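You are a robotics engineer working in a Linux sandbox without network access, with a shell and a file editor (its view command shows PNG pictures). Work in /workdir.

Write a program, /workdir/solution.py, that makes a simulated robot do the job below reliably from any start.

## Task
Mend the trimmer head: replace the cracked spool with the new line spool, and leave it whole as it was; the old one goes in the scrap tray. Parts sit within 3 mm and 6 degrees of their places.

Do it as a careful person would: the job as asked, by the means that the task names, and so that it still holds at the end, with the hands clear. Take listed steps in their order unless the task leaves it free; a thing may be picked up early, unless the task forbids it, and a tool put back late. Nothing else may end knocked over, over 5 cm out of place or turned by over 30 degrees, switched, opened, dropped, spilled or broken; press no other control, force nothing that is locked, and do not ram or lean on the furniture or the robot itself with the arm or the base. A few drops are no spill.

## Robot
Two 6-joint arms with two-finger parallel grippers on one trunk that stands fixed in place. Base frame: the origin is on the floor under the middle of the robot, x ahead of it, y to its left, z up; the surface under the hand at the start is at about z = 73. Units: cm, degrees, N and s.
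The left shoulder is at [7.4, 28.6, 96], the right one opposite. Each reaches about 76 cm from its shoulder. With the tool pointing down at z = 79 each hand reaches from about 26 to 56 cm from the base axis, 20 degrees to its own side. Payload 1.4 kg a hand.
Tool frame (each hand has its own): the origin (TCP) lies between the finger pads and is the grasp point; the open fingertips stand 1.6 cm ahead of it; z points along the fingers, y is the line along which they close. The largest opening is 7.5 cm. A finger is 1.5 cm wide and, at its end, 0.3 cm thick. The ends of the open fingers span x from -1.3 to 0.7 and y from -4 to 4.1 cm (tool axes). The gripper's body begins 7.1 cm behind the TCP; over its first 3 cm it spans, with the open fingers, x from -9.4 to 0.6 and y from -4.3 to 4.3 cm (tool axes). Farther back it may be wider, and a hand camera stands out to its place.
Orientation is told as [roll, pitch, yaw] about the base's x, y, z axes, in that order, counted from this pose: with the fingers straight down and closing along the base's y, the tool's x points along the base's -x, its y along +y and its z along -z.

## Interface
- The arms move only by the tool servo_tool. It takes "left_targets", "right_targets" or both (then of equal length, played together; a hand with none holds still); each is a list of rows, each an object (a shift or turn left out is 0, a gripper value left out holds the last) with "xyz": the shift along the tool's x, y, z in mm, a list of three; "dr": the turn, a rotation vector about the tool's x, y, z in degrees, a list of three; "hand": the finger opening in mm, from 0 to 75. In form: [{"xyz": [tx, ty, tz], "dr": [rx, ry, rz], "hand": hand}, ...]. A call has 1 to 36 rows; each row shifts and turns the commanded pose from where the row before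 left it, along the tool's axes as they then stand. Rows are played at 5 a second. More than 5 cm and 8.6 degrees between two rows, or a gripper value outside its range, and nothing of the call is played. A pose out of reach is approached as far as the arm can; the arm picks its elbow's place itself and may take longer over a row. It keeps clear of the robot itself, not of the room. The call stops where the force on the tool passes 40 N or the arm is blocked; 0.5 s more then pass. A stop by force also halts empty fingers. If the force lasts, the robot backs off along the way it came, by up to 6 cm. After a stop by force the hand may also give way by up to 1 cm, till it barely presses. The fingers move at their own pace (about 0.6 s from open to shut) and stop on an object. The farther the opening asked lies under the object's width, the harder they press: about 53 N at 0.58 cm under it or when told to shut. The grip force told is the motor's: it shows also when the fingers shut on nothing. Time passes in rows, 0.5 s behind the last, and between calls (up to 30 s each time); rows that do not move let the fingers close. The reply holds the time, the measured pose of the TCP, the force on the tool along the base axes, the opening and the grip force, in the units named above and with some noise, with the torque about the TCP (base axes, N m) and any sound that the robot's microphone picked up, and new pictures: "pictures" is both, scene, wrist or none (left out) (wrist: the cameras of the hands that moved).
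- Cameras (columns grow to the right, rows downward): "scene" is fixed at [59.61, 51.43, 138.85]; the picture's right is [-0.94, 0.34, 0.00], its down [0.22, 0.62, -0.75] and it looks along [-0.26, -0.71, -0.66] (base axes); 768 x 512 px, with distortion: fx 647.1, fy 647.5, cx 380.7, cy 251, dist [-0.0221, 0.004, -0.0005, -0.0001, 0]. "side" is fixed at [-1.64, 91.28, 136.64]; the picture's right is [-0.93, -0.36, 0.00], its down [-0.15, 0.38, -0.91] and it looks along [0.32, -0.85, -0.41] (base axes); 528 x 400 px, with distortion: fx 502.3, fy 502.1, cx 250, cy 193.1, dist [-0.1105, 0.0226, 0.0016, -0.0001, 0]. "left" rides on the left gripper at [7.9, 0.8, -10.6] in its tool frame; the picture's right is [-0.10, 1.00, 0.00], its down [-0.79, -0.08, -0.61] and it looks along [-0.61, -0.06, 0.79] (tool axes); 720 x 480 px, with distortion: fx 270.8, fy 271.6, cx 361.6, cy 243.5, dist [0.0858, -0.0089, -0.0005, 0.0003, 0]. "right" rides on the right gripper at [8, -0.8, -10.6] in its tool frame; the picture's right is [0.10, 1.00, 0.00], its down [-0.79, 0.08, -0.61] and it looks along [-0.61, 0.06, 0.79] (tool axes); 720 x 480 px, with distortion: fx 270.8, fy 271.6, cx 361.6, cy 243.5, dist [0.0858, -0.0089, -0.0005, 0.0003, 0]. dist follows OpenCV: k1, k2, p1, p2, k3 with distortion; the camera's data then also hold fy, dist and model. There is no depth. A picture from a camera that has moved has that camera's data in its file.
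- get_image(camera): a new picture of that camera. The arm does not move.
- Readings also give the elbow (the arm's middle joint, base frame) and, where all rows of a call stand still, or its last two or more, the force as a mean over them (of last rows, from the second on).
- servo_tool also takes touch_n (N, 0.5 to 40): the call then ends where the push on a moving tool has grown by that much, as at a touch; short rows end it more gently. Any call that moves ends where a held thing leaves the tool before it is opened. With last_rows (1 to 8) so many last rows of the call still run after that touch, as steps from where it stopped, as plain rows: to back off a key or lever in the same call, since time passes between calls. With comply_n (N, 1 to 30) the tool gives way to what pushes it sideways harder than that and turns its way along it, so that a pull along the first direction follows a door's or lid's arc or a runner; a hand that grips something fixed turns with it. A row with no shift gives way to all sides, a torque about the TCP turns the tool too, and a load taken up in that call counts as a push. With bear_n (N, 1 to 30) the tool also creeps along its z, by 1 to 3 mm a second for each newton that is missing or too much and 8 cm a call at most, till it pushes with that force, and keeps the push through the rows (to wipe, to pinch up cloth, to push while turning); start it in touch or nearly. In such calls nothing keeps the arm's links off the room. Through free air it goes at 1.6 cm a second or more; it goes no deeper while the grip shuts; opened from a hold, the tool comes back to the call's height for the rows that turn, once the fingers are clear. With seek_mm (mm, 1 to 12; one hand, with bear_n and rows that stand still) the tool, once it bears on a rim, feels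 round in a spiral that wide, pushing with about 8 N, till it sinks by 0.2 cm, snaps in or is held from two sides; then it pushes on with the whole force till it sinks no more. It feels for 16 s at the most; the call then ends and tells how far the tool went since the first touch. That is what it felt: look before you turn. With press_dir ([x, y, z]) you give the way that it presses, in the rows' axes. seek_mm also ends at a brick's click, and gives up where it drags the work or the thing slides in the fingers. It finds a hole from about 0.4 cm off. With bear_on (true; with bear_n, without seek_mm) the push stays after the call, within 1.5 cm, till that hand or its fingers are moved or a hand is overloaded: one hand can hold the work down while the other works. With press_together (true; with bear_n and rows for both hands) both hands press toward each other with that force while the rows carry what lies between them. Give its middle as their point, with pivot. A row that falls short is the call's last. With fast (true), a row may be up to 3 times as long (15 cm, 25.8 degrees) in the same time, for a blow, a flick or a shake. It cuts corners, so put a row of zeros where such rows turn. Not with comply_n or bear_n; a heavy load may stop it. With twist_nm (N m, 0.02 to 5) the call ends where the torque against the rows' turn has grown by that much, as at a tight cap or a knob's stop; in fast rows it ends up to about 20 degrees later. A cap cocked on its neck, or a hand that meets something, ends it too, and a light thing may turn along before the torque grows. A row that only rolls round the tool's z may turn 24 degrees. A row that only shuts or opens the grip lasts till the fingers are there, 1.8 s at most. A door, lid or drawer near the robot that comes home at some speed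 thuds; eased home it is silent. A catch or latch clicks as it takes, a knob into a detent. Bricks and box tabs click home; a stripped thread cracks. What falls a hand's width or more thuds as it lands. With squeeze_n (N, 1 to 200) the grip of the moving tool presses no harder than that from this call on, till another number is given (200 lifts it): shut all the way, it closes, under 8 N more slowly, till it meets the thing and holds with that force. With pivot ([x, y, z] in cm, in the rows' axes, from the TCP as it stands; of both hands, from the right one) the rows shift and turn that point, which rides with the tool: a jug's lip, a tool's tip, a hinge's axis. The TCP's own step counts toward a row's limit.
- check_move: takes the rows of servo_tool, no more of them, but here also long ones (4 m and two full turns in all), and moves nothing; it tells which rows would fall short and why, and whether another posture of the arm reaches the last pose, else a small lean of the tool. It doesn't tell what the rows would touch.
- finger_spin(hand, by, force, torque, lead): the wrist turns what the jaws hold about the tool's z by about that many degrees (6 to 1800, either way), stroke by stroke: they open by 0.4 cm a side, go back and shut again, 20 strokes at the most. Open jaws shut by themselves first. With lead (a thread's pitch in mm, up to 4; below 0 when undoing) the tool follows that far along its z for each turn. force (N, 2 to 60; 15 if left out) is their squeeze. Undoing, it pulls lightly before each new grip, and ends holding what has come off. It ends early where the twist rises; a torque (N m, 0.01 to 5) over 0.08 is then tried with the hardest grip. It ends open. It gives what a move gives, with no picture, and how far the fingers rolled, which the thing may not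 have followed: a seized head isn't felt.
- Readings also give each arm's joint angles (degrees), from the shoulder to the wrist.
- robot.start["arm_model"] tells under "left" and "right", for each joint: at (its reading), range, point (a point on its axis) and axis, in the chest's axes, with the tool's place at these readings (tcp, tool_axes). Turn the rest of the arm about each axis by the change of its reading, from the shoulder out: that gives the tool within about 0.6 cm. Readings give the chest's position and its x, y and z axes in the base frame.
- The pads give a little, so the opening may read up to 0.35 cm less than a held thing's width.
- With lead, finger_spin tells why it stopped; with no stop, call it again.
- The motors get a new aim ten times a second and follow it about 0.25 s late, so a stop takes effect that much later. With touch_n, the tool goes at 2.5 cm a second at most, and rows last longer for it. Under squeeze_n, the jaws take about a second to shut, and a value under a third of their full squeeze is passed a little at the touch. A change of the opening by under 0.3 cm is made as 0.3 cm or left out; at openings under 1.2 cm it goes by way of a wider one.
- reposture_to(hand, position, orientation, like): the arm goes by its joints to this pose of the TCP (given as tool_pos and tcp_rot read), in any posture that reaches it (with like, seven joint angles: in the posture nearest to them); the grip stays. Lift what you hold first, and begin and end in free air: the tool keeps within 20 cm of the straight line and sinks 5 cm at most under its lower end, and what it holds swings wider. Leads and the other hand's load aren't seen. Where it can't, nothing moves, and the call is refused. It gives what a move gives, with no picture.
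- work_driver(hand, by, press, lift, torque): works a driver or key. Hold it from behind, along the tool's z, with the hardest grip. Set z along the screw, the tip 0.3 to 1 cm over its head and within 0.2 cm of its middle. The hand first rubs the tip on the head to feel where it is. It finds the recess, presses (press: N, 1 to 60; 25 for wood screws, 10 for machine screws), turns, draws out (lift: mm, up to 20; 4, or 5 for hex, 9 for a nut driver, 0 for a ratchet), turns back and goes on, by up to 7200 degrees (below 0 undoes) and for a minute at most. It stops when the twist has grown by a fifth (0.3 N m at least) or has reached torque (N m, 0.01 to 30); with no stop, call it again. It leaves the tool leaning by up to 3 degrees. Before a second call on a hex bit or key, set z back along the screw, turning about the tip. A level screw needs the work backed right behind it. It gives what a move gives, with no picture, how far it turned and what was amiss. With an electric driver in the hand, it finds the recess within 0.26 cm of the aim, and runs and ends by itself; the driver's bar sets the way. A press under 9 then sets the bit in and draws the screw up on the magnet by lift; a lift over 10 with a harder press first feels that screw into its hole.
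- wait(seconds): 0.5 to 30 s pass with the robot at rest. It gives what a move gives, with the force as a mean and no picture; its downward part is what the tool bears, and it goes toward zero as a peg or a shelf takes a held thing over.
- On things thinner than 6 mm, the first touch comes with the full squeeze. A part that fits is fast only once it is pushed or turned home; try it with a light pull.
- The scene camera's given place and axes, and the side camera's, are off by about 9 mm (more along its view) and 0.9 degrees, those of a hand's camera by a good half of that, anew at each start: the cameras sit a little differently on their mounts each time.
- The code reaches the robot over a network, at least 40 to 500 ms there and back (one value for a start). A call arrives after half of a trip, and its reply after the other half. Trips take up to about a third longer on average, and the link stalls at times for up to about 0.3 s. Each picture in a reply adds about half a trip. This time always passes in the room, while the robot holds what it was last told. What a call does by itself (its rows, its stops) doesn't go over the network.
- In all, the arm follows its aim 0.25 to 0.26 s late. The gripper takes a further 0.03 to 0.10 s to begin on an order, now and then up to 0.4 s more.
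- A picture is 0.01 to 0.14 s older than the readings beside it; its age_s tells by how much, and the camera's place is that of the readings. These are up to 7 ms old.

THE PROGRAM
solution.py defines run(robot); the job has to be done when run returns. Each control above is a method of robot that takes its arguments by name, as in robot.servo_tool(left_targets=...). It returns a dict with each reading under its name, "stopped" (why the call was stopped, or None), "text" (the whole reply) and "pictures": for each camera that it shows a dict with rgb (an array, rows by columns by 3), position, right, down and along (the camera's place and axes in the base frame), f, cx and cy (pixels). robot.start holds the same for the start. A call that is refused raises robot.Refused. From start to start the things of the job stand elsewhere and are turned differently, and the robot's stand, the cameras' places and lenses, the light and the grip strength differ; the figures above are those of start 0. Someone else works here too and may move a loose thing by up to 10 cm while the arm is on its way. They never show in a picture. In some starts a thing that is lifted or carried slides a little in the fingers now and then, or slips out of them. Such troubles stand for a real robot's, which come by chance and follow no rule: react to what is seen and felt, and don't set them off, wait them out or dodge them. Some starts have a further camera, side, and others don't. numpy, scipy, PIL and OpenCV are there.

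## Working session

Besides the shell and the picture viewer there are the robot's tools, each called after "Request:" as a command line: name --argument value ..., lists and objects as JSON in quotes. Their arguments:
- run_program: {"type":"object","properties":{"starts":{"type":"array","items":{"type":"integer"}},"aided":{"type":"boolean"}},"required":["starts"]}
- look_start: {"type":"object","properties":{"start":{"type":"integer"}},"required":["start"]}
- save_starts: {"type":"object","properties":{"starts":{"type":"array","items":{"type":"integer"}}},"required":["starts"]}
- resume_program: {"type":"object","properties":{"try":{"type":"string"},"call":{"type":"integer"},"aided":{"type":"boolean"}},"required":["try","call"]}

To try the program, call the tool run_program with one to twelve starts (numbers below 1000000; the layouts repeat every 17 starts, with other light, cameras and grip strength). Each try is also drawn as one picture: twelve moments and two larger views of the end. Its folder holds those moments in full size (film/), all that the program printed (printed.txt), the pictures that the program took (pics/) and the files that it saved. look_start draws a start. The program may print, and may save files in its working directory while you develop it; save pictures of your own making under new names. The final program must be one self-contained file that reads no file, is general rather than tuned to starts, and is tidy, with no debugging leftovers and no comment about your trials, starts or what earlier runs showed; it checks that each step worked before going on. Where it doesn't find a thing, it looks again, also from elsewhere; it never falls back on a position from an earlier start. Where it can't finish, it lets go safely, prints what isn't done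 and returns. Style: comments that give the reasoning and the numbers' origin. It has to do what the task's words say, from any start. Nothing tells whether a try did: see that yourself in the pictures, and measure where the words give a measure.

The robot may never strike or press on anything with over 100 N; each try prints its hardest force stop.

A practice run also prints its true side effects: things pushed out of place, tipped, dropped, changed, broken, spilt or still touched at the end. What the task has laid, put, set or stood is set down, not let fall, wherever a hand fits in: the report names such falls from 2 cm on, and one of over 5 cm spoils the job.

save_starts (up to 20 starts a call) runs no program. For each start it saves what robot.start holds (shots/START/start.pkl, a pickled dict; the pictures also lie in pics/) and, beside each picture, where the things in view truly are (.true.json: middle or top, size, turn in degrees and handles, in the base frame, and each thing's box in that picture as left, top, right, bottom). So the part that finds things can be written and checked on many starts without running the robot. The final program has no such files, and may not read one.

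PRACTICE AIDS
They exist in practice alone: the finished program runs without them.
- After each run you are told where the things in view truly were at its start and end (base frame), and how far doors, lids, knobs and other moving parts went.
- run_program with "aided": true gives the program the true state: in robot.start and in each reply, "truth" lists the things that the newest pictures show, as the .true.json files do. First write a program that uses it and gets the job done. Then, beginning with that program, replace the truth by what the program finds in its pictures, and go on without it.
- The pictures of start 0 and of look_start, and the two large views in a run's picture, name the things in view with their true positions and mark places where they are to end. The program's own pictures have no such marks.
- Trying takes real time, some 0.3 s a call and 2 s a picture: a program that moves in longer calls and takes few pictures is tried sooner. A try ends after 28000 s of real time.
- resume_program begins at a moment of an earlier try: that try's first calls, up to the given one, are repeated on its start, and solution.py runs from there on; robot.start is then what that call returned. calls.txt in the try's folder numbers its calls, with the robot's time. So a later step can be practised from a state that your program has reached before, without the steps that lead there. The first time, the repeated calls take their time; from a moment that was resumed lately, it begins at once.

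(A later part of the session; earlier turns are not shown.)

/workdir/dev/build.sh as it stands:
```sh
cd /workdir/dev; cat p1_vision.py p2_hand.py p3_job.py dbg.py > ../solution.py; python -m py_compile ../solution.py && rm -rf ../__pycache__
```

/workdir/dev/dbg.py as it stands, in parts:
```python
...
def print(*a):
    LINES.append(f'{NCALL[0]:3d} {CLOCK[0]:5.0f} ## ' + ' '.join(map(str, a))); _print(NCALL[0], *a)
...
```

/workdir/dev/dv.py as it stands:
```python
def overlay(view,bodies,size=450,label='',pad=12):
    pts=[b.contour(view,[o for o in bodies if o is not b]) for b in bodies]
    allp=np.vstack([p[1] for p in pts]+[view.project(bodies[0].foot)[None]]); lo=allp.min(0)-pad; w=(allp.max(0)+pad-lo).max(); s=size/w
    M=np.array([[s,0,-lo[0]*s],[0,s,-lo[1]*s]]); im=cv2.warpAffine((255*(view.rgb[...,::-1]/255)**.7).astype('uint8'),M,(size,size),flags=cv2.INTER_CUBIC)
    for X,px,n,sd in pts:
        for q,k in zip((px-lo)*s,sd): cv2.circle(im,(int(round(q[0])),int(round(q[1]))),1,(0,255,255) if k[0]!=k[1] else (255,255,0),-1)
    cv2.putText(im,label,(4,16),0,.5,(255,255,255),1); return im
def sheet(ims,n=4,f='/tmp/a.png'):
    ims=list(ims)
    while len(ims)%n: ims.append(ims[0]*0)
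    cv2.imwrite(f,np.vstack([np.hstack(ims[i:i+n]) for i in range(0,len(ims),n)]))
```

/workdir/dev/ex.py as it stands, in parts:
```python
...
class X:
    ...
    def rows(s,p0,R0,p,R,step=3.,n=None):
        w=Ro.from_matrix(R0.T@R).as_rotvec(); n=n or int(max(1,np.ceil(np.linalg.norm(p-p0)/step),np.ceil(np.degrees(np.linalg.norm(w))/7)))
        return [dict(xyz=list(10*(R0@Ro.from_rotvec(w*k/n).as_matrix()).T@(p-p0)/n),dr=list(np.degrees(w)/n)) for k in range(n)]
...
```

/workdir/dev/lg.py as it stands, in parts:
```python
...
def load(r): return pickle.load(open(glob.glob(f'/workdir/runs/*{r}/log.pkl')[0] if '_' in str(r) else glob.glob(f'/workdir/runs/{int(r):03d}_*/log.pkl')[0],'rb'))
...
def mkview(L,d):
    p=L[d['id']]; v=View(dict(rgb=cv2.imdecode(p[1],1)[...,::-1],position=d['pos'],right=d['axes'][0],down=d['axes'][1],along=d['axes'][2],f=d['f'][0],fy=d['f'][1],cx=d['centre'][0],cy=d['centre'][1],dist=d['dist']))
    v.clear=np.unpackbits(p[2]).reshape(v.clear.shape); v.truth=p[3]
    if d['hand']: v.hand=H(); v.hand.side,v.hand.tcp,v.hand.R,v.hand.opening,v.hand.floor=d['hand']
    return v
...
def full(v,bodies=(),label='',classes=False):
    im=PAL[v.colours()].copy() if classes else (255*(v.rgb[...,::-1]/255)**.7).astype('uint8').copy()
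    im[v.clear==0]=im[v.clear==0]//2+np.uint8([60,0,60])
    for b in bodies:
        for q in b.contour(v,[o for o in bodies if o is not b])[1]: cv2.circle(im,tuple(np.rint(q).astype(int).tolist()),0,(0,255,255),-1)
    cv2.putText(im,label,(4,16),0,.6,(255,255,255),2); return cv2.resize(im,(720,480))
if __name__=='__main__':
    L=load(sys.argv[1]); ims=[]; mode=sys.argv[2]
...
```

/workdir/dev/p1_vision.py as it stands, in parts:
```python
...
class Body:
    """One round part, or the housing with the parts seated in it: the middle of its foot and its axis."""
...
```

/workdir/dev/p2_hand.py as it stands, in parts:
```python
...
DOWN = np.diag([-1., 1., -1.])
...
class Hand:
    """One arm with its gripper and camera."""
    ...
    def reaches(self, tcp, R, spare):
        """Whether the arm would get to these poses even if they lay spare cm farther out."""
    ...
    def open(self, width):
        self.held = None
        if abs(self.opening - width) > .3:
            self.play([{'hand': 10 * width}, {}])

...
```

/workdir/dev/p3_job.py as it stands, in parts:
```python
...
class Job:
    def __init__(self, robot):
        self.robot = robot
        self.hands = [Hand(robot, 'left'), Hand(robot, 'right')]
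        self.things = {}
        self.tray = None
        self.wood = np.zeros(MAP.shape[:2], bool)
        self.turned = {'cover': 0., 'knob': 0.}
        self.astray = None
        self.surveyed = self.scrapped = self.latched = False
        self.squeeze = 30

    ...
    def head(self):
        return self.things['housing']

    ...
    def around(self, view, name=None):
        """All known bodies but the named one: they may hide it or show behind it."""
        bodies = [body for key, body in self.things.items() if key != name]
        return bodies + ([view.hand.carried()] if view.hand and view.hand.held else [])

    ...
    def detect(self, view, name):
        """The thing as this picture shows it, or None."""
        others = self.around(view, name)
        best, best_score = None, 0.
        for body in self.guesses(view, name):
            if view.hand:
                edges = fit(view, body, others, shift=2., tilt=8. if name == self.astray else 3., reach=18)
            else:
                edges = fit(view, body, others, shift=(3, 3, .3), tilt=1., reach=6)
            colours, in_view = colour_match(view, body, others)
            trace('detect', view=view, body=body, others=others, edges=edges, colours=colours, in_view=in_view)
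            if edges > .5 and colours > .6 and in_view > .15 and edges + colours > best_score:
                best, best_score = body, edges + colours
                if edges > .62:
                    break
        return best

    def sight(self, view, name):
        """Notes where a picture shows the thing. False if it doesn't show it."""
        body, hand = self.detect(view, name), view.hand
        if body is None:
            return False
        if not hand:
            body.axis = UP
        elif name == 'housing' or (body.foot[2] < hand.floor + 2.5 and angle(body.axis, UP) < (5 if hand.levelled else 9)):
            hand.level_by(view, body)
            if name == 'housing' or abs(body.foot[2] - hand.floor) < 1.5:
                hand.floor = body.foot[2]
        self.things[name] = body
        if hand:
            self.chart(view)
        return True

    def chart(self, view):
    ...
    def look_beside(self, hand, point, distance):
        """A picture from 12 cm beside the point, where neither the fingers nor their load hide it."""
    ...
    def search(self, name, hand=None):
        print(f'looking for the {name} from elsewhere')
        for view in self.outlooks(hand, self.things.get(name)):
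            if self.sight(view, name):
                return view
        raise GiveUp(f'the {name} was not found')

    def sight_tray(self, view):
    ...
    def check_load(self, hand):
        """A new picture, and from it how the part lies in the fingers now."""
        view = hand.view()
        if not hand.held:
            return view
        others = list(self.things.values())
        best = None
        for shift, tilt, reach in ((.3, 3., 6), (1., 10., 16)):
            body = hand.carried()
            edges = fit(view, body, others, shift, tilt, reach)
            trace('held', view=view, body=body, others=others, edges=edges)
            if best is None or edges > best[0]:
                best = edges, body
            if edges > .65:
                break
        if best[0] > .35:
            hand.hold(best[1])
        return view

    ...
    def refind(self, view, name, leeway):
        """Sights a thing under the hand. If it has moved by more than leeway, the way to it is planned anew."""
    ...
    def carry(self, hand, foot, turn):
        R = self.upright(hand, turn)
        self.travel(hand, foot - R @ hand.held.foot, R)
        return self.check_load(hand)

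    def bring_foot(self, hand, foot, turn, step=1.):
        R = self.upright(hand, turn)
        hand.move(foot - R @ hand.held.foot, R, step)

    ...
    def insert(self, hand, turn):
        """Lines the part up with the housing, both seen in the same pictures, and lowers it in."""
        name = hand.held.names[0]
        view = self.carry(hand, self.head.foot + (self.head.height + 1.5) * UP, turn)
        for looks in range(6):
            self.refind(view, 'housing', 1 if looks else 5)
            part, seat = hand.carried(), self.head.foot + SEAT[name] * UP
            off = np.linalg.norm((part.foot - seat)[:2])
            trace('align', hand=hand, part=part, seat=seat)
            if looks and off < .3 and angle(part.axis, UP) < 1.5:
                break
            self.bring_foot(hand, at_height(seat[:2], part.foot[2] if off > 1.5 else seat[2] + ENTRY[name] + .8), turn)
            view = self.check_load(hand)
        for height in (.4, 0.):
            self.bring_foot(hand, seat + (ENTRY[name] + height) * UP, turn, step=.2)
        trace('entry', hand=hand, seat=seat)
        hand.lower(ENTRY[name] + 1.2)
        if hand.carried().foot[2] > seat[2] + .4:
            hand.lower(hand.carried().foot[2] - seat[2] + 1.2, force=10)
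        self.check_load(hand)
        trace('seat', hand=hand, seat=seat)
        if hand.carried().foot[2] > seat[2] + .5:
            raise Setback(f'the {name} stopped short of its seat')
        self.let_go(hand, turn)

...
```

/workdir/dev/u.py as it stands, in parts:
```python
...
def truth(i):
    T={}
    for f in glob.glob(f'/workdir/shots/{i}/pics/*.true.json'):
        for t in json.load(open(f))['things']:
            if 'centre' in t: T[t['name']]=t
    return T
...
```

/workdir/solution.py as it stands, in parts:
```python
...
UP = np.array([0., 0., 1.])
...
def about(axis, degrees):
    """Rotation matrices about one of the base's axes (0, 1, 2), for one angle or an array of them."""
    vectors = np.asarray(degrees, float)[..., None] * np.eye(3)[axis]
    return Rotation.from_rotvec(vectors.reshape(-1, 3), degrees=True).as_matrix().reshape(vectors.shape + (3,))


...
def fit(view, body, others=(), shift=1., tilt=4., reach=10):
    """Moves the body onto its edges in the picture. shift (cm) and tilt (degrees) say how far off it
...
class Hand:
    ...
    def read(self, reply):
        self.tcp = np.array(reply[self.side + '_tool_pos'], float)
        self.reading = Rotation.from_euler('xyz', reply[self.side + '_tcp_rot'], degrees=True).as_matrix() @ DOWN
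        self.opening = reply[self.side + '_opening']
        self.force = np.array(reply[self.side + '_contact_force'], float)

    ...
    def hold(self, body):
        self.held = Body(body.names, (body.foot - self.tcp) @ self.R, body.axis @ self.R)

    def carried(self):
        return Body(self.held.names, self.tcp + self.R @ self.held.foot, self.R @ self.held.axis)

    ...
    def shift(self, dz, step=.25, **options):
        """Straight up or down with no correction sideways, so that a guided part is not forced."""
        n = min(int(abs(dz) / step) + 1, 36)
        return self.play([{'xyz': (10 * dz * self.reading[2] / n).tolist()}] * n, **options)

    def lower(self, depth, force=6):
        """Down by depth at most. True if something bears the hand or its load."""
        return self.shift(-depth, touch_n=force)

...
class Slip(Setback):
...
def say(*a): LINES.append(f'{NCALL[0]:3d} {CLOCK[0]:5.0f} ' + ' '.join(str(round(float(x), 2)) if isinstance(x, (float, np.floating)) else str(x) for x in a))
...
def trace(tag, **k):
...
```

```bash
cd /workdir/runs && for d in 016_start19 016_start22 017_start32 017_start33; do echo $d; grep detect $d/trace.txt | awk '{c[$1]=c[$1] " " $4 ":" $5 ":" $6 ":"; for(i=1;i<=NF;i++) if($i=="e") c[$1]=c[$1] $(i+1); n[$1]++} END{for(k in c) if(n[k]>3) print k, c[k]}' | cut -c1-330; done; grep -B4 "settle" 017_start28/trace.txt | cut -c1-140 | head -24
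```

```text
016_start19
78  #102:left:cracked:0.6 #103:left:cracked:0.36 #104:left:cracked:0.25 #105:left:cracked:0.17 #106:left:cracked:0.19 #107:left:cracked:0.25 #108:left:cracked:0.24 #109:left:cracked:0.61 #110:left:cracked:0.6 #111:left:cracked:0.25 #112:left:cracked:0.19 #113:left:cracked:0.56 #114:left:cracked:0.64
016_start22
150  #216:right:housing:0.09 #217:right:housing:0.06 #218:right:housing:0.04 #219:right:housing:0.1 #220:right:housing:0.09 #221:right:housing:0.69
017_start32
112  #152:right:new:0.88 #153:right:housing:0.55 #154:right:housing:0.55 #155:right:housing:0.12 #156:right:housing:0.25 #157:right:housing:0.35 #158:right:housing:0.54 #159:right:housing:0.4 #160:right:housing:0.45 #161:right:housing:0.15 #162:right:housing:0.29 #163:right:new:0.93
017_start33
94  #125:right:housing:0.14 #126:right:housing:0.56 #127:right:housing:0.12 #128:right:housing:0.21 #129:right:housing:0.04 #130:right:housing:0.03 #131:right:housing:0.1 #132:right:housing:0.15 #133:right:housing:0.09 #134:right:housing:0.01
 96   159 seat [-0.16  0.12  0.18] 1.03 F [-1.1  0.2 -1. ]
100   164 detect #137 left new spool 1 [23.2  20.74 77.8 ] tilt 0.71 e 0.91 c 0.98 v 0.93 T[23.7, 21.3] z77.6 t0
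100   164 detect #138 left housing 1 [23.37 20.68 74.1 ] tilt 0.95 e 0.86 c 0.93 v 0.46 T[23.7, 21.3] z74.2 t0
100   164 detect #139 left new spool 1 [23.29 20.67 77.8 ] tilt 0.66 e 0.91 c 0.99 v 0.91 T[23.7, 21.3] z77.6 t0
100   164 settle off [-0.21  0.1   0.28] tilt 0.66
--
122   197 seat [ 0.03 -0.07 -0.05] 0.41 F [0.4 0.2 0.5]
126   202 detect #175 left knob 1 [23.54 20.65 80.08] tilt 0.89 e 0.83 c 0.99 v 1.0 T[23.8, 21.3] z80.0 t0
126   202 detect #176 left housing 2 [23.52 20.63 74.12] tilt 0.12 e 0.8 c 0.87 v 0.59 T[23.7, 21.3] z74.2 t0
126   202 detect #177 left knob 1 [23.55 20.65 80.08] tilt 0.99 e 0.83 c 0.99 v 1.0 T[23.8, 21.3] z80.0 t0
126   202 settle off [0.01 0.03 0.16] tilt 0.99
--
147   235 seat [-0.15 -0.04  0.25] 1.13 F [-0.5  0.3 -0.8]
151   240 detect #212 left cover 1 [23.6  20.81 79.59] tilt 0.8 e 0.94 c 0.95 v 0.9 T[23.8, 21.3] z79.7 t0
151   240 detect #213 left housing 3 [23.68 20.78 74.11] tilt 1.04 e 1.0 c 0.96 v 0.43 T[23.7, 21.3] z74.2 t0
151   240 detect #214 left cover 1 [23.49 20.84 79.59] tilt 0.44 e 0.96 c 0.95 v 0.9 T[23.8, 21.3] z79.7 t0
151   240 settle off [0.02 0.01 0.08] tilt 0.44
--
163   259 pull rise 0.49 pull 8.3 opening 5.74
168   265 detect #234 left cover 1 [23.45 20.63 79.5 ] tilt 0.18 e 0.93 c 0.92 v 0.87 T[23.7, 21.3] z79.6 t0
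168   265 detect #235 left housing 3 [23.46 20.66 74.2 ] tilt 0.17 e 0.94 c 0.98 v 0.45 T[23.7, 21.3] z74.2 t0
168   265 detect #236 left cover 1 [23.44 20.65 79.5 ] tilt 0.21 e 0.93 c 0.92 v 0.87 T[23.7, 21.3] z79.6 t0
168   265 settle off [ 0.   -0.04 -0.1 ] tilt 0.21
```

```bash
cd /workdir/dev && grep -E "^(150|149) " ../runs/016_start22/trace.txt | cut -c1-140;  grep -E "^ 94 " ../runs/017_start33/trace.txt | cut -c1-140 | head -4; python - <<'EOF'
from lg import *
ims=[]
for r,i in (('16_start22',216),('17_start33',126),('17_start32',153),('16_start19',102)):
    L=load(r); e=L[i]; v=mkview(L,e[1]); B=[Body(*e[2])]+[Body(*o) for o in e[3]]
    ims.append(full(v,B,r+' '+str(i)))
sheet(ims,2)
EOF
```

```text
150   266 held #214 right cover 1 [44.97 -0.8  85.56] tilt 1.2 e 0.61 c  v  T[45.3, -2.3] z84.7 t1
150   266 held #215 right cover 1 [44.97 -0.8  85.56] tilt 1.22 e 0.61 c  v  T[45.3, -2.3] z84.7 t1
150   266 detect #216 right housing 3 [45.21  1.25 71.85] tilt 0.97 e 0.09 c 0.7 v 0.42 T[44.9, 0.2] z74.2 t0
150   266 detect #217 right housing 3 [44.2   0.91 73.74] tilt 0.43 e 0.06 c 0.74 v 0.42 T[44.9, 0.2] z74.2 t0
150   266 detect #218 right housing 3 [45.49 15.25 76.21] tilt 0.48 e 0.04 c 0.07 v 0.45 T[44.9, 0.2] z74.2 t0
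150   266 detect #219 right housing 3 [42.53  7.79 74.84] tilt 0.47 e 0.1 c 0.21 v 0.22 T[44.9, 0.2] z74.2 t0
150   266 detect #220 right housing 3 [45.94  0.11 72.43] tilt 1.13 e 0.09 c 0.49 v 0.43 T[44.9, 0.2] z74.2 t0
150   266 detect #221 right housing 3 [44.6   1.81 75.03] tilt 1.5 e 0.69 c 0.97 v 0.39 T[44.9, 0.2] z74.2 t0
150   266 align [ 0.46 -2.35  5.18] 2.27 true [ 0.4  -2.5   5.25] 1
 94   165 held #124 right new spool 1 [29.07 -9.38 83.2 ] tilt 0.3 e 0.93 c  v  T[28.8, -9.3] z83.1 t1
 94   165 detect #125 right housing 1 [28.54 -8.98 75.04] tilt 0.6 e 0.14 c 0.33 v 0.5 T[30.8, -6.0] z74.2 t0
 94   165 detect #126 right housing 1 [31.06 -5.85 74.46] tilt 2.07 e 0.56 c 0.93 v 0.19 T[30.8, -6.0] z74.2 t0
 94   165 detect #127 right housing 1 [ 15.61 -11.13  74.49] tilt 0.22 e 0.12 c 1.0 v 0.32 T[30.8, -6.0] z74.2 t0
```

View /tmp/a.png

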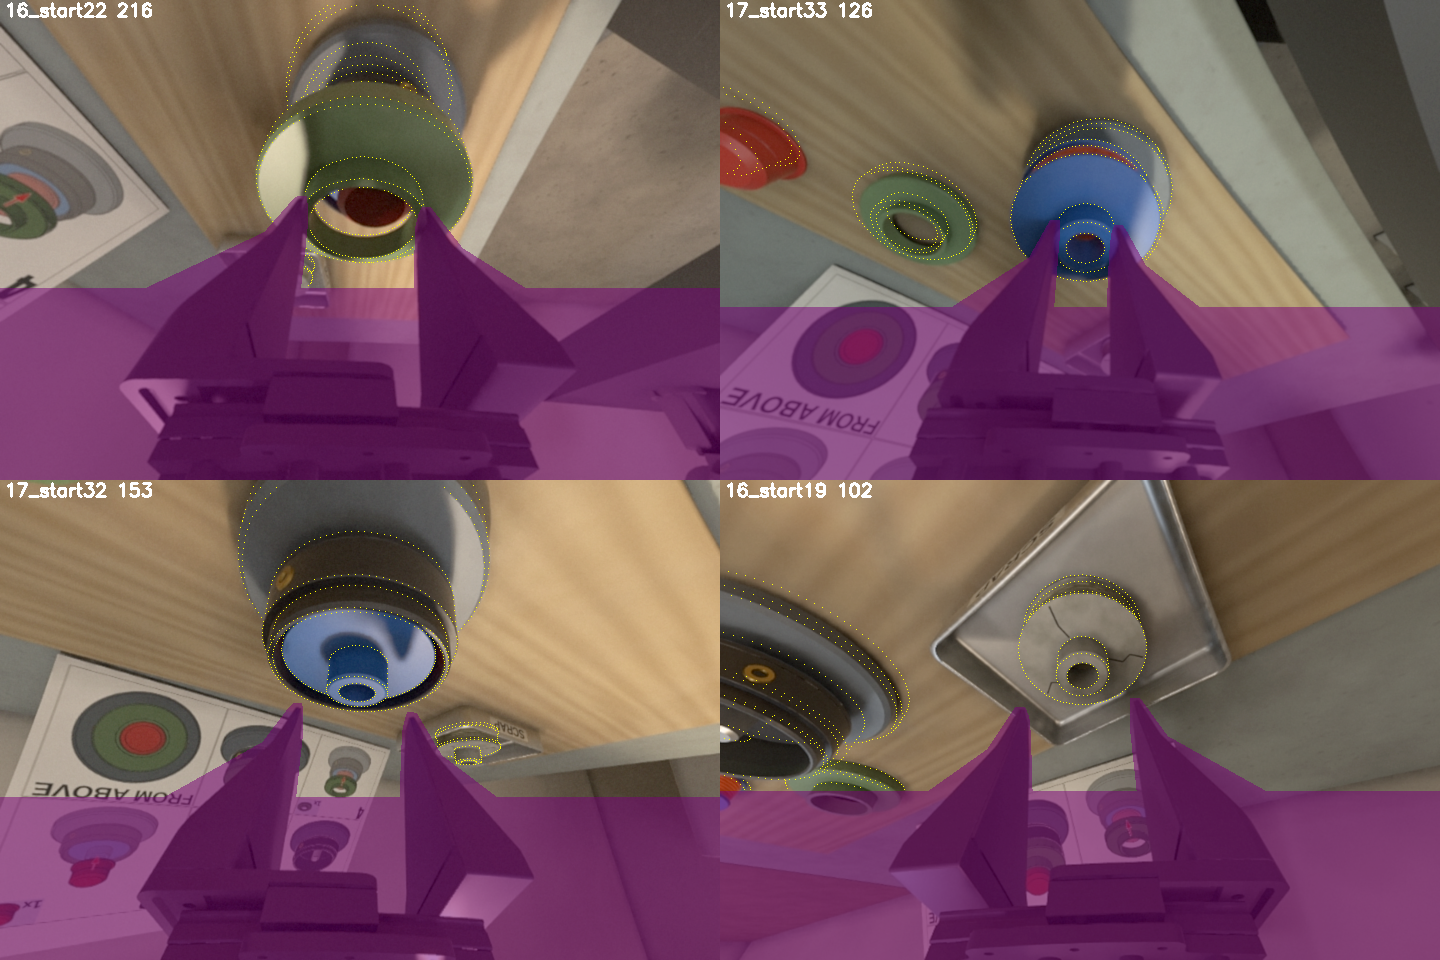

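```bash
cd /workdir/dev && cat > tails.py <<'EOF'
import pickle,glob,sys,numpy as np,collections
G=collections.defaultdict(list)
for f in sum([glob.glob(f'/workdir/runs/{int(a):03d}_*/log.pkl') for a in sys.argv[1:]],[]):
    L=pickle.load(open(f,'rb')); best={}
    for i,e in enumerate(L):
        if e[0]=='detect':
            k=(e[1]['id'],e[2][0][0])
            if k not in best or e[4]+e[5]>best[k][1][4]+best[k][1][5]: best[k]=(i,e)
        if e[0]=='held':
            k=(e[1]['id'],'held')
            if k not in best or e[4]>best[k][1][4]: best[k]=(i,e)
    for (vid,n),(i,e) in best.items():
        G[(e[0],e[2][0][0],e[2][0][-1] if len(e[2][0])>1 else '',bool(e[1]['hand']))].append((e[4],e[5] or 0,e[6] or 0,f.split('/')[3][1:],i))
for k,g in sorted(G.items()):
    a=np.array([x[:3] for x in g]); w=min(g); c=min(g,key=lambda x:x[1])
    print(*k,len(g),'e',np.percentile(a[:,0],[0,5,50]).round(2),w[3:],*(('c',np.percentile(a[:,1],[0,5]).round(2),c[3:],'v',a[:,2].min().round(2)) if k[0]=='detect' else ()))
EOF
python tails.py 15 16 17
```

```text
detect cover  True 152 e [0.84 0.86 0.94] ('17_start33', 34) c [0.72 0.84] ('15_start6', 179) v 0.84
detect cracked spool  True 36 e [0.62 0.64 0.69] ('17_start27', 108) c [0.92 0.93] ('16_start23', 101) v 0.95
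detect housing  True 98 e [0.55 0.7  0.86] ('17_start32', 153) c [0.84 0.9 ] ('16_start16', 125) v 0.19
detect housing cover True 180 e [0.78 0.84 0.9 ] ('17_start32', 1) c [0.63 0.85] ('16_start22', 7) v 0.48
detect housing cracked spool True 60 e [0.69 0.72 0.8 ] ('17_start17', 67) c [0.92 0.95] ('17_start17', 67) v 0.84
detect housing knob True 187 e [0.66 0.73 0.85] ('16_start22', 231) c [0.88 0.91] ('17_start28', 202) v 0.37
detect housing new spool True 91 e [0.7  0.72 0.81] ('17_start26', 176) c [0.84 0.88] ('15_start6', 175) v 0.52
detect knob  True 124 e [0.77 0.88 0.97] ('15_start6', 174) c [0.98 0.99] ('15_start6', 174) v 0.26
detect new spool  False 1 e [0.85 0.85 0.85] ('17_start32', 3) c [0.87 0.87] ('17_start32', 3) v 1.0
detect new spool  True 125 e [0.48 0.81 0.98] ('17_start28', 2) c [0.76 0.86] ('17_start28', 2) v 0.31
held cover  True 187 e [0.6  0.67 0.77] ('16_start22', 224)
held cracked spool  True 95 e [0.56 0.61 0.68] ('16_start22', 95)
held knob  True 181 e [0.52 0.78 0.95] ('16_start21', 174)
held new spool  True 128 e [0.69 0.74 0.85] ('16_start19', 144)
```

```bash
cd /workdir/dev && sed -n 46,58p ../runs/013_start2/trace.txt | cut -c1-190; python - <<'EOF'
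import pickle,numpy as np
L=pickle.load(open('/workdir/runs/013_start2/log.pkl','rb'))
for e in L:
    if e[0]=='call' and 82<=e[1]<=86:
        k=e[2]; rows=k.get('right_targets') or k.get('left_targets'); o=e[3]
        print(e[1],len(rows),rows[0].get('xyz') and np.round(rows[0]['xyz'],1),{a:b for a,b in k.items() if 'targets' not in a},o['clock'],o['right_tool_pos'],o['right_opening'],o['right_finger_force'],o['stopped'],o.get('heard'))
EOF
python - <<'EOF'
# slides: change of the held part's pose in the tool between successive looks
import pickle,glob,numpy as np
out=[]
for f in glob.glob('/workdir/runs/01[4-7]_*/log.pkl'):
    L=pickle.load(open(f,'rb')); prev=None
    for i,e in enumerate(L):
        if e[0]=='call' and e[2].get('squeeze_n'): prev=None
        if e[0]=='held' and e[4]>.5:
            side,tcp,R,op,fl=e[1]['hand']; p=(e[2][1]-tcp)@R; a=e[2][2]@R
            if prev is not None: out.append((round(float(np.linalg.norm(p-prev[0])),2),round(float(np.degrees(np.linalg.norm(a-prev[1]))),1),f.split('/')[3],i,e[2][0][0]))
            prev=(p,a)
print(sorted(out)[-6:]); print(sorted(out,key=lambda x:x[1])[-4:])
EOF
```

```text
 72   119 grip new spool right [ 0.  0. 10.] 1.16
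 76   130 detect #109 right new spool 1 [ 36.42 -28.32  74.13] tilt 0.64 e 0.91 c 0.95 v 1.0 T[36.4, -28.3] z74.2 t0
 79   134 detect #113 right new spool 1 [ 36.43 -28.22  74.15] tilt 0.89 e 1.0 c 0.92 v 0.99 T[36.4, -28.3] z74.2 t0
 81   136 near [ 0.14 -0.04  1.01] F [-1.9 -0.8  0.7]
 83   140 closed new spool [ 36.59 -28.22  78.46] 3.09 F [0.1 0.4 3. ]
 84   143 !! None stopped in row 8 (right hand): the held thing left the tool; the commanded pose is now the [] [36.68, -28.22, 81.2]
 84   143 ## the new spool slipped from the fingers
 87   146 detect #122 right new spool 1 [ 36.64 -28.35  74.13] tilt 1.26 e 0.96 c 0.95 v 1.0 T[36.5, -28.5] z74.2 t0
 87   146 settle body (['new spool'], array([ 36.64, -28.35,  74.13]), array([-0.02, -0.01,  1.  ])) seat [37.3  -4.06 77.45]
 87   146 detect #123 right new spool 1 [ 36.64 -28.35  74.13] tilt 1.26 e 0.96 c 0.95 v 1.0 T[36.5, -28.5] z74.2 t0
 87   146 grip new spool right [ 0.  0. 10.] 0.17
 90   150 detect #127 right new spool 1 [ 36.45 -28.55  74.19] tilt 0.57 e 0.94 c 0.95 v 1.0 T[36.5, -28.5] z74.2 t0
 93   153 detect #131 right new spool 1 [ 36.54 -28.49  74.12] tilt 0.68 e 1.0 c 0.92 v 0.99 T[36.5, -28.5] z74.2 t0
82 5 [0.1 0.1 2. ] {'touch_n': 8} 138.0 [36.6, -28.27, 78.46] 5.58 0.1 None None
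83 4 None {'squeeze_n': 30} 140.2 [36.59, -28.22, 78.46] 3.09 28.8 None None
84 8 [-0.1 -0.2 -3.7] {} 143.0 [36.68, -28.22, 81.2] 1.41 0.3 stopped in row 8 (right hand): the held thing left the tool; the commanded pose is now the measured one None
85 2 None {} 144.4 [36.67, -28.22, 81.2] 7.5 0.1 None None
86 7 [-0.1 -0.2 -3.6] {} 146.4 [36.65, -28.23, 83.63] 7.5 0.0 None None
[(0.38, 1.0, '014_start11', 85, 'cracked spool'), (0.55, 0.7, '017_start2', 126, 'new spool'), (0.56, 0.4, '016_start20', 121, 'cracked spool'), (0.58, 0.1, '017_start17', 163, 'knob'), (0.62, 0.8, '017_start31', 124, 'new spool'), (0.95, 0.5, '014_start0', 193, 'knob')]
[(0.06, 1.6, '014_start7', 219, 'cover'), (0.06, 1.7, '017_start28', 207, 'cover'), (0.08, 2.2, '017_start30', 91, 'cracked spool'), (0.14, 2.5, '014_start0', 86, 'cracked spool')]
```

```bash
cd /workdir/dev && python - <<'EOF'
s=open('p3_job.py').read()
def rep(a,b,cnt=1):
    global s
    assert s.count(a)>=1,a
    s=s.replace(a,b,cnt)
rep("""            if edges > .5 and colours > .6 and in_view > .15 and edges + colours > best_score:
""","""            expected = known and np.linalg.norm(body.foot - known.foot) < 1
            if edges > (.4 if expected else .5) and colours > .5 and in_view > .15 and edges + colours > best_score:
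""")
rep("""        others = self.around(view, name)
        best, best_score""","""        known, others = self.things.get(name), self.around(view, name)
        best, best_score""")
rep("""        self.things[name] = body
        if hand:
""","""        self.things[name] = body
        if name == 'housing':
            self.head_seen_by = hand
        if hand:
""")
rep("""        self.astray = None
        self.surveyed""","""        self.astray = self.head_seen_by = None
        self.surveyed""")
rep("""        name = hand.held.names[0]
        view = self.carry(hand, self.head.foot""","""        name = hand.held.names[0]
        if self.head_seen_by is not hand:
            self.refind(self.look_beside(hand, self.head.foot, 15), 'housing', 6)
        view = self.carry(hand, self.head.foot""")
a=s.index("        best = None\n        for shift, tilt, reach in")
b=s.index("        return view\n\n    # ------------------------------------------------------------ planning")
s=s[:a]+'''        best, best_edges = hand.carried(), .35
        slides = [(x, 0, z) for z in (0, 1.2) for x in (0, -1.2, 1.2)]
        for offset, leeway in zip([(0, 0, 0)] + slides, [(.3, 3., 6)] + [(1., 10., 16)] * len(slides)):
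            body = hand.carried()
            body.foot += hand.R @ offset
            edges = fit(view, body, others, *leeway)
            trace('held', view=view, body=body, others=others, edges=edges)
            if edges > best_edges:
                best, best_edges = body, edges
            if edges > .6:
                break
        hand.hold(best)
'''+s[b:]
open('p3_job.py','w').write(s)
EOF
cat > stage.py <<'EOF'

# ======== practice only: sets each part down off-centre on the head once, to test the recovery
STAGED = set(); _insert = Job.insert
def staged_insert(self, hand, turn):
    name = hand.held.names[0]
    if name in STAGED: return _insert(self, hand, turn)
    STAGED.add(name); rng = np.random.default_rng(int(abs(self.head.foot[0]) * 1000) + len(STAGED))
    self.refind(self.look_beside(hand, self.head.foot, 15), 'housing', 6)
    off = about(2, rng.uniform(0, 360))[:, 0] * rng.uniform(.6, 2.2)
    foot = self.head.foot + off + (self.head.height + 1.5) * UP
    self.carry(hand, foot, turn); self.bring_foot(hand, foot, turn)
    hand.lower(6, 4); say('STAGE', name, off, hand.carried().foot - self.head.foot)
    slip = Slip(hand); hand.open(7.5); hand.shift(2); raise slip
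Job.insert = staged_insert
EOF
sh build.sh && cat stage.py >> ../solution.py
```

```text
(no output)
```

Request:
run_program --starts '[35,36,38,40]' --aided true

```text
start 35: the program ran to its end; ended at 315 s after 226 calls; force stops 0; side effects: none; picture: runs/018_start35/film.png
truly, at the start (base frame, cm): trimmer head middle [44.9, 8.3, 77.4], turned -49.0 degrees; new line spool middle [42.5, -7.9, 76.2], turned 105.0 degrees; bump knob middle [44.9, 8.3, 81.8], turned -49.0 degrees; head cover middle [44.9, 8.3, 81.0], turned -49.0 degrees; scrap tray top [52.9, 26.9, 74.6], turned 88.0 degrees; trimmer head board middle [44.8, 5.1, 73.6], turned -92.0 degrees; scrap tray middle [52.9, 26.9, 75.6], turned -92.0 degrees
truly, at the end (base frame, cm): trimmer head middle [44.9, 8.3, 77.4], turned -49.0 degrees; new line spool middle [45.0, 8.3, 79.6], turned 112.0 degrees; bump knob middle [45.0, 8.3, 81.8], turned -49.0 degrees; head cover middle [42.2, 11.5, 80.9], turned -51.0 degrees; cracked spool middle [52.7, 27.0, 76.6], turned -43.0 degrees; scrap tray top [52.9, 26.9, 74.6], turned 88.0 degrees; scrap tray middle [52.9, 26.9, 75.6], turned -92.0 degrees
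92 looking for the housing from elsewhere
94 the housing was not under the hand
127 the knob slipped from the fingers
175 the cover slipped from the fingers
176 looking for the cover from elsewhere
182 looking for the cover from elsewhere
186 the cover was not under the hand
188 looking for the cover from elsewhere
192 the cover was not under the hand
194 looking for the cover from elsewhere
196 the cover was not under the hand
202 looking for the cover from elsewhere
225 Giving up, as the cover was not found. Not done: the cover is not fitted; the cover is not known to be fast.

start 36: the program ran to its end; ended at 516 s after 325 calls; force stops 0; side effects: none; picture: runs/018_start36/film.png
truly, at the start (base frame, cm): trimmer head middle [36.8, -5.1, 77.4], turned -87.0 degrees; new line spool middle [36.4, -28.3, 76.2], turned 142.0 degrees; bump knob middle [36.8, -5.1, 81.8], turned -87.0 degrees; head cover middle [36.8, -5.1, 81.0], turned -87.0 degrees; scrap tray top [47.0, 14.4, 74.6], turned 90.0 degrees; trimmer head board middle [39.5, -7.6, 73.6], turned -90.0 degrees; scrap tray middle [47.0, 14.4, 75.6], turned -90.0 degrees; trimmer head leaflet middle [70.6, -7.2, 86.3], turned -96.0 degrees
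truly, at the end (base frame, cm): trimmer head middle [36.8, -5.1, 77.4], turned -87.0 degrees; new line spool middle [36.8, -5.0, 79.6], turned 162.0 degrees; bump knob middle [36.9, -5.0, 81.8], turned -83.0 degrees; head cover middle [37.7, -3.9, 82.9], turned -83.0 degrees; cracked spool middle [48.2, 16.1, 76.6], turned -67.0 degrees; scrap tray top [47.0, 14.4, 74.6], turned 90.0 degrees
100 the new spool slipped from the fingers
101 looking for the new spool from elsewhere
165 the knob slipped from the fingers
166 looking for the knob from elsewhere
230 the cover slipped from the fingers
231 looking for the cover from elsewhere
237 looking for the cover from elsewhere
245 the cover was not under the hand
248 looking for the cover from elsewhere
257 the cover was not under the hand
260 looking for the cover from elsewhere
269 the cover was not under the hand
272 looking for the cover from elsewhere
273 the right hand fell short of its aim
275 looking for the cover from elsewhere
276 the right hand fell short of its aim
278 looking for the cover from elsewhere
279 the right hand fell short of its aim
281 looking for the cover from elsewhere
282 the right hand fell short of its aim
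284 looking for the cover from elsewhere
285 the right hand fell short of its aim
287 looking for the cover from elsewhere
288 the right hand fell short of its aim
290 looking for the cover from elsewhere
291 the right hand fell short of its aim
293 looking for the cover from elsewhere
294 the right hand fell short of its aim
296 looking for the cover from elsewhere
297 the right hand fell short of its aim
299 looking for the cover from elsewhere
300 the right hand fell short of its aim
302 looking for the cover from elsewhere
303 the right hand fell short of its aim
305 looking for the cover from elsewhere
306 the right hand fell short of its aim
308 looking for the cover from elsewhere
309 the right hand fell short of its aim
311 looking for the cover from elsewhere
312 the right hand fell short of its aim
314 looking for the cover from elsewhere
315 the right hand fell short of its aim
317 looking for the cover from elsewhere
318 the right hand fell short of its aim
320 looking for the cover from elsewhere
321 the right hand fell short of its aim
323 looking for the cover from elsewhere
324 the right hand fell short of its aim
324 Giving up, as the setbacks do not end. Not done: the cover is not fitted; the cover is not known to be fast.

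start 38: the program ran to its end; ended at 253 s after 175 calls; force stops 0; side effects: none; picture: runs/018_start38/film.png
truly, at the start (base frame, cm): trimmer head middle [35.9, -2.2, 77.4], turned -109.0 degrees; new line spool middle [35.0, -21.1, 76.2], turned -143.0 degrees; bump knob middle [35.9, -2.2, 81.8], turned -109.0 degrees; head cover middle [35.9, -2.2, 81.0], turned -109.0 degrees; scrap tray top [49.3, 16.7, 74.6], turned 88.0 degrees; trimmer head board middle [41.0, -5.0, 73.6], turned -92.0 degrees; scrap tray middle [49.3, 16.7, 75.6], turned -92.0 degrees; trimmer head leaflet middle [71.5, -1.8, 86.3], turned -89.0 degrees
truly, at the end (base frame, cm): trimmer head middle [35.9, -2.2, 77.4], turned -109.0 degrees; new line spool middle [35.9, -2.1, 79.6], turned -123.0 degrees; bump knob middle [34.4, -2.0, 82.8], turned -107.0 degrees; head cover middle [46.8, -13.9, 75.5], turned -109.0 degrees; cracked spool middle [49.2, 17.0, 76.6], turned -89.0 degrees; scrap tray top [49.3, 16.7, 74.6], turned 88.0 degrees; scrap tray middle [49.3, 16.7, 75.6], turned -92.0 degrees
101 the new spool slipped from the fingers
149 the knob slipped from the fingers
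150 looking for the knob from elsewhere
174 Giving up, as the knob was not found. Not done: the knob is not fitted; the cover is not fitted; the cover is not known to be fast.

start 40: the program ran to its end; ended at 563 s after 365 calls; force stops 0; side effects: none; picture: runs/018_start40/film.png
truly, at the start (base frame, cm): trimmer head middle [36.3, -6.5, 77.4], turned -91.0 degrees; new line spool middle [49.7, -23.8, 76.2], turned -162.0 degrees; bump knob middle [36.3, -6.5, 81.8], turned -91.0 degrees; head cover middle [36.3, -6.5, 81.0], turned -91.0 degrees; scrap tray top [46.2, 20.7, 74.6], turned 92.0 degrees; trimmer head board middle [39.5, -1.5, 73.6], turned -88.0 degrees; scrap tray middle [46.2, 20.7, 75.6], turned -88.0 degrees; trimmer head leaflet middle [71.8, 2.3, 86.3], turned -87.0 degrees
truly, at the end (base frame, cm): trimmer head middle [36.3, -6.5, 77.4], turned -91.0 degrees; new line spool middle [36.3, -6.5, 79.6], turned -143.0 degrees; bump knob middle [36.4, -6.5, 81.8], turned -90.0 degrees; head cover middle [36.3, -7.2, 83.0], turned -95.0 degrees; cracked spool middle [45.9, 21.5, 76.6], turned -61.0 degrees; scrap tray top [46.2, 20.7, 74.6], turned 92.0 degrees; scrap tray middle [46.2, 20.7, 75.6], turned -88.0 degrees
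102 the new spool slipped from the fingers
150 the knob slipped from the fingers
151 looking for the knob from elsewhere
198 the cover slipped from the fingers
199 looking for the cover from elsewhere
217 looking for the cover from elsewhere
219 the cover was not under the hand
221 looking for the cover from elsewhere
237 the cover was not under the hand
239 looking for the cover from elsewhere
255 the cover was not under the hand
257 looking for the cover from elsewhere
259 the cover was not under the hand
261 looking for the cover from elsewhere
263 the cover was not under the hand
265 looking for the cover from elsewhere
267 the cover was not under the hand
269 looking for the cover from elsewhere
285 the cover was not under the hand
287 looking for the cover from elsewhere
289 the cover was not under the hand
299 the cover slipped from the fingers
301 looking for the cover from elsewhere
306 looking for the cover from elsewhere
309 the cover was not under the hand
311 looking for the cover from elsewhere
314 the cover was not under the hand
316 looking for the cover from elsewhere
319 the cover was not under the hand
321 looking for the cover from elsewhere
324 the cover was not under the hand
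326 looking for the cover from elsewhere
329 the cover was not under the hand
331 looking for the cover from elsewhere
334 the cover was not under the hand
336 looking for the cover from elsewhere
339 the cover was not under the hand
341 looking for the cover from elsewhere
344 the cover was not under the hand
346 looking for the cover from elsewhere
349 the cover was not under the hand
351 looking for the cover from elsewhere
354 the cover was not under the hand
356 looking for the cover from elsewhere
359 the cover was not under the hand
361 looking for the cover from elsewhere
364 the cover was not under the hand
364 Giving up, as the setbacks do not end. Not done: the cover is not fitted; the cover is not known to be fast.
```

```bash
cd /workdir/dev && cat > st.py <<'EOF'
from lg import *
TN = {'housing': 'trimmer head', 'cover': 'head cover', 'knob': 'bump knob', 'new spool': 'new line spool', 'cracked spool': 'cracked spool'}
def cases(runs):
    for r in runs:
        L=load(r); T=open(glob.glob(f'/workdir/runs/*{r}/trace.txt')[0]).read().split('\n')
        for k,l in enumerate(T):
            if ' STAGE ' in l:
                d=next(x for x in T[k:] if ' detect #' in x); i=int(d.split('#')[1].split()[0]); yield r,L,i
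if __name__=='__main__':
    ims=[]
    for r,L,i in cases(sys.argv[1:]):
        e=L[i]; v=mkview(L,e[1]); n=e[2][0][0]; t=v.truth[TN[n]]; h=v.truth['trimmer head']
        print(r,i,n,np.subtract(t['centre'],h['centre'])+[0,0,3.2],t['tilt'])
        im=full(v,[],f'{r} {i}')[0:330,160:560]; ims.append(cv2.resize(im,(330,272)))
    sheet(ims,4)
EOF
python st.py 18_start35 18_start36 18_start38 18_start40; grep -E "^ *(8[89]|9[0-4]) " ../runs/018_start35/trace.txt | cut -c1-130 | head -20
```

```text
18_start35 185 knob [-1.2  0.7  8.6] 26
18_start35 271 cover [-1.2  1.4  8.6] 34
18_start36 132 new spool [ 1.2 -1.5  8.4] 8
18_start36 305 knob [1.4 0.8 8.6] 26
18_start36 494 cover [0.9 1.2 8.7] 30
18_start38 136 new spool [-0.4  0.5  8.2] 5
18_start38 205 knob [-1.5  0.2  8.6] 26
18_start40 134 new spool [ 0.7 -0.6  8.3] 7
18_start40 212 knob [1.3 1.8 8.6] 26
18_start40 307 cover [ 0.2 -1.   8.8] 26
 90   136 held #116 left new spool 1 [42.64 -8.64 81.98] tilt 0.19 e 0.92 c  v  T[42.4, -7.9] z81.4 t1
 90   136 place 2.76 housing [45.13  8.09 77.62] 10
 92   139 held #120 left new spool 1 [32.96  3.4  84.38] tilt 0.06 e 0.88 c  v  T[32.7, 4.0] z84.1 t0
 92   139 detect #121 left housing 1 [45.39  7.48 74.34] tilt 0.46 e 0.62 c 0.28 v 0.95 T[44.9, 8.3] z74.2 t0
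 92   139 detect #122 left housing 1 [ 52.19 -17.06  72.25] tilt 0.48 e 0.05 c 0.96 v 0.4 T[44.9, 8.3] z74.2 t0
 92   139 detect #123 left housing 1 [ 30.9  -42.92  73.74] tilt 0.4 e 0.38 c 0.05 v 0.4 T[44.9, 8.3] z74.2 t0
 92   139 detect #124 left housing 1 [ 30.84 -44.9   72.88] tilt 0.22 e 0.36 c 0.03 v 0.42 T[44.9, 8.3] z74.2 t0
 92   139 detect #125 left housing 1 [45.4   7.48 74.34] tilt 0.46 e 0.62 c 0.28 v 0.95 T[44.9, 8.3] z74.2 t0
 92   139 detect #126 left housing 1 [45.37  7.47 74.37] tilt 1.47 e 0.56 c 0.28 v 0.96 T[44.9, 8.3] z74.2 t0
 92   139 detect #127 left housing 1 [45.39  7.48 74.35] tilt 0.46 e 0.62 c 0.28 v 0.95 T[44.9, 8.3] z74.2 t0
 92   139 detect #128 left housing 1 [45.39  7.48 74.34] tilt 0.46 e 0.62 c 0.28 v 0.95 T[44.9, 8.3] z74.2 t0
 92   139 detect #129 left housing 1 [45.39  7.48 74.34] tilt 0.46 e 0.62 c 0.28 v 0.95 T[44.9, 8.3] z74.2 t0
 92   139 detect #130 left housing 1 [45.39  7.48 74.34] tilt 0.46 e 0.62 c 0.28 v 0.95 T[44.9, 8.3] z74.2 t0
 92   139 ## looking for the housing from elsewhere
 94   141 held #133 left new spool 1 [32.42  3.91 87.36] tilt 0.37 e 0.89 c  v  T[32.2, 4.5] z87.1 t0
 94   141 detect #134 left housing 1 [45.44  7.41 74.25] tilt 0.32 e 0.65 c 0.92 v 0.96 T[44.9, 8.3] z74.2 t0
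 94   141 ## the housing was not under the hand
 94   141 place 2.76 housing [45.4   7.32 77.62] 10
```

View /tmp/a.png

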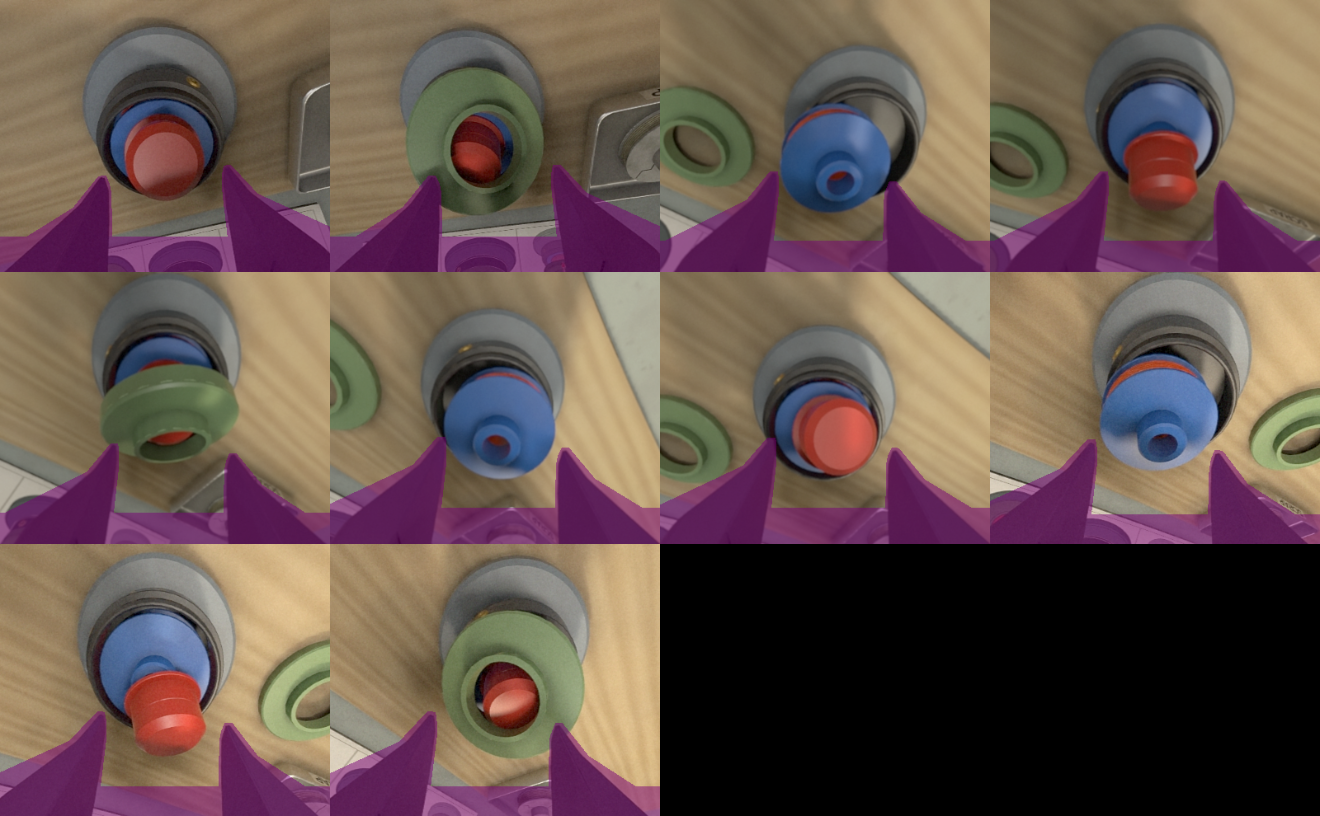

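```bash
cd /workdir/dev && python lg.py 18_start35 c 121 && python - <<'EOF'
exec(open('p1_vision.py').read()); exec(open('p2_hand.py').read())
class R: pass
h=Hand.__new__(Hand); h.base=np.array([6.,30.])
for z in (82,86,89,92,97):
    print(z,[(l,max([r for r in np.arange(10,70.) if h.reaches(h.around(0,r,z),about(1,-l)@DOWN,2.)],default=0).item()) for l in (0,10,15,20,25)],min(r for r in np.arange(0,70.) if h.reaches(h.around(0,r,z),about(1,-15)@DOWN,0.)))
EOF
```

```text
82 [(0, 46.0), (10, 50.0), (15, 52.0), (20, 54.0), (25, 56.0)] 15.0
86 [(0, 45.0), (10, 49.0), (15, 51.0), (20, 53.0), (25, 56.0)] 9.0
89 [(0, 43.0), (10, 48.0), (15, 50.0), (20, 52.0), (25, 55.0)] 1.0
92 [(0, 42.0), (10, 47.0), (15, 49.0), (20, 51.0), (25, 53.0)] 2.0
97 [(0, 37.0), (10, 44.0), (15, 46.0), (20, 49.0), (25, 51.0)] 5.0
```

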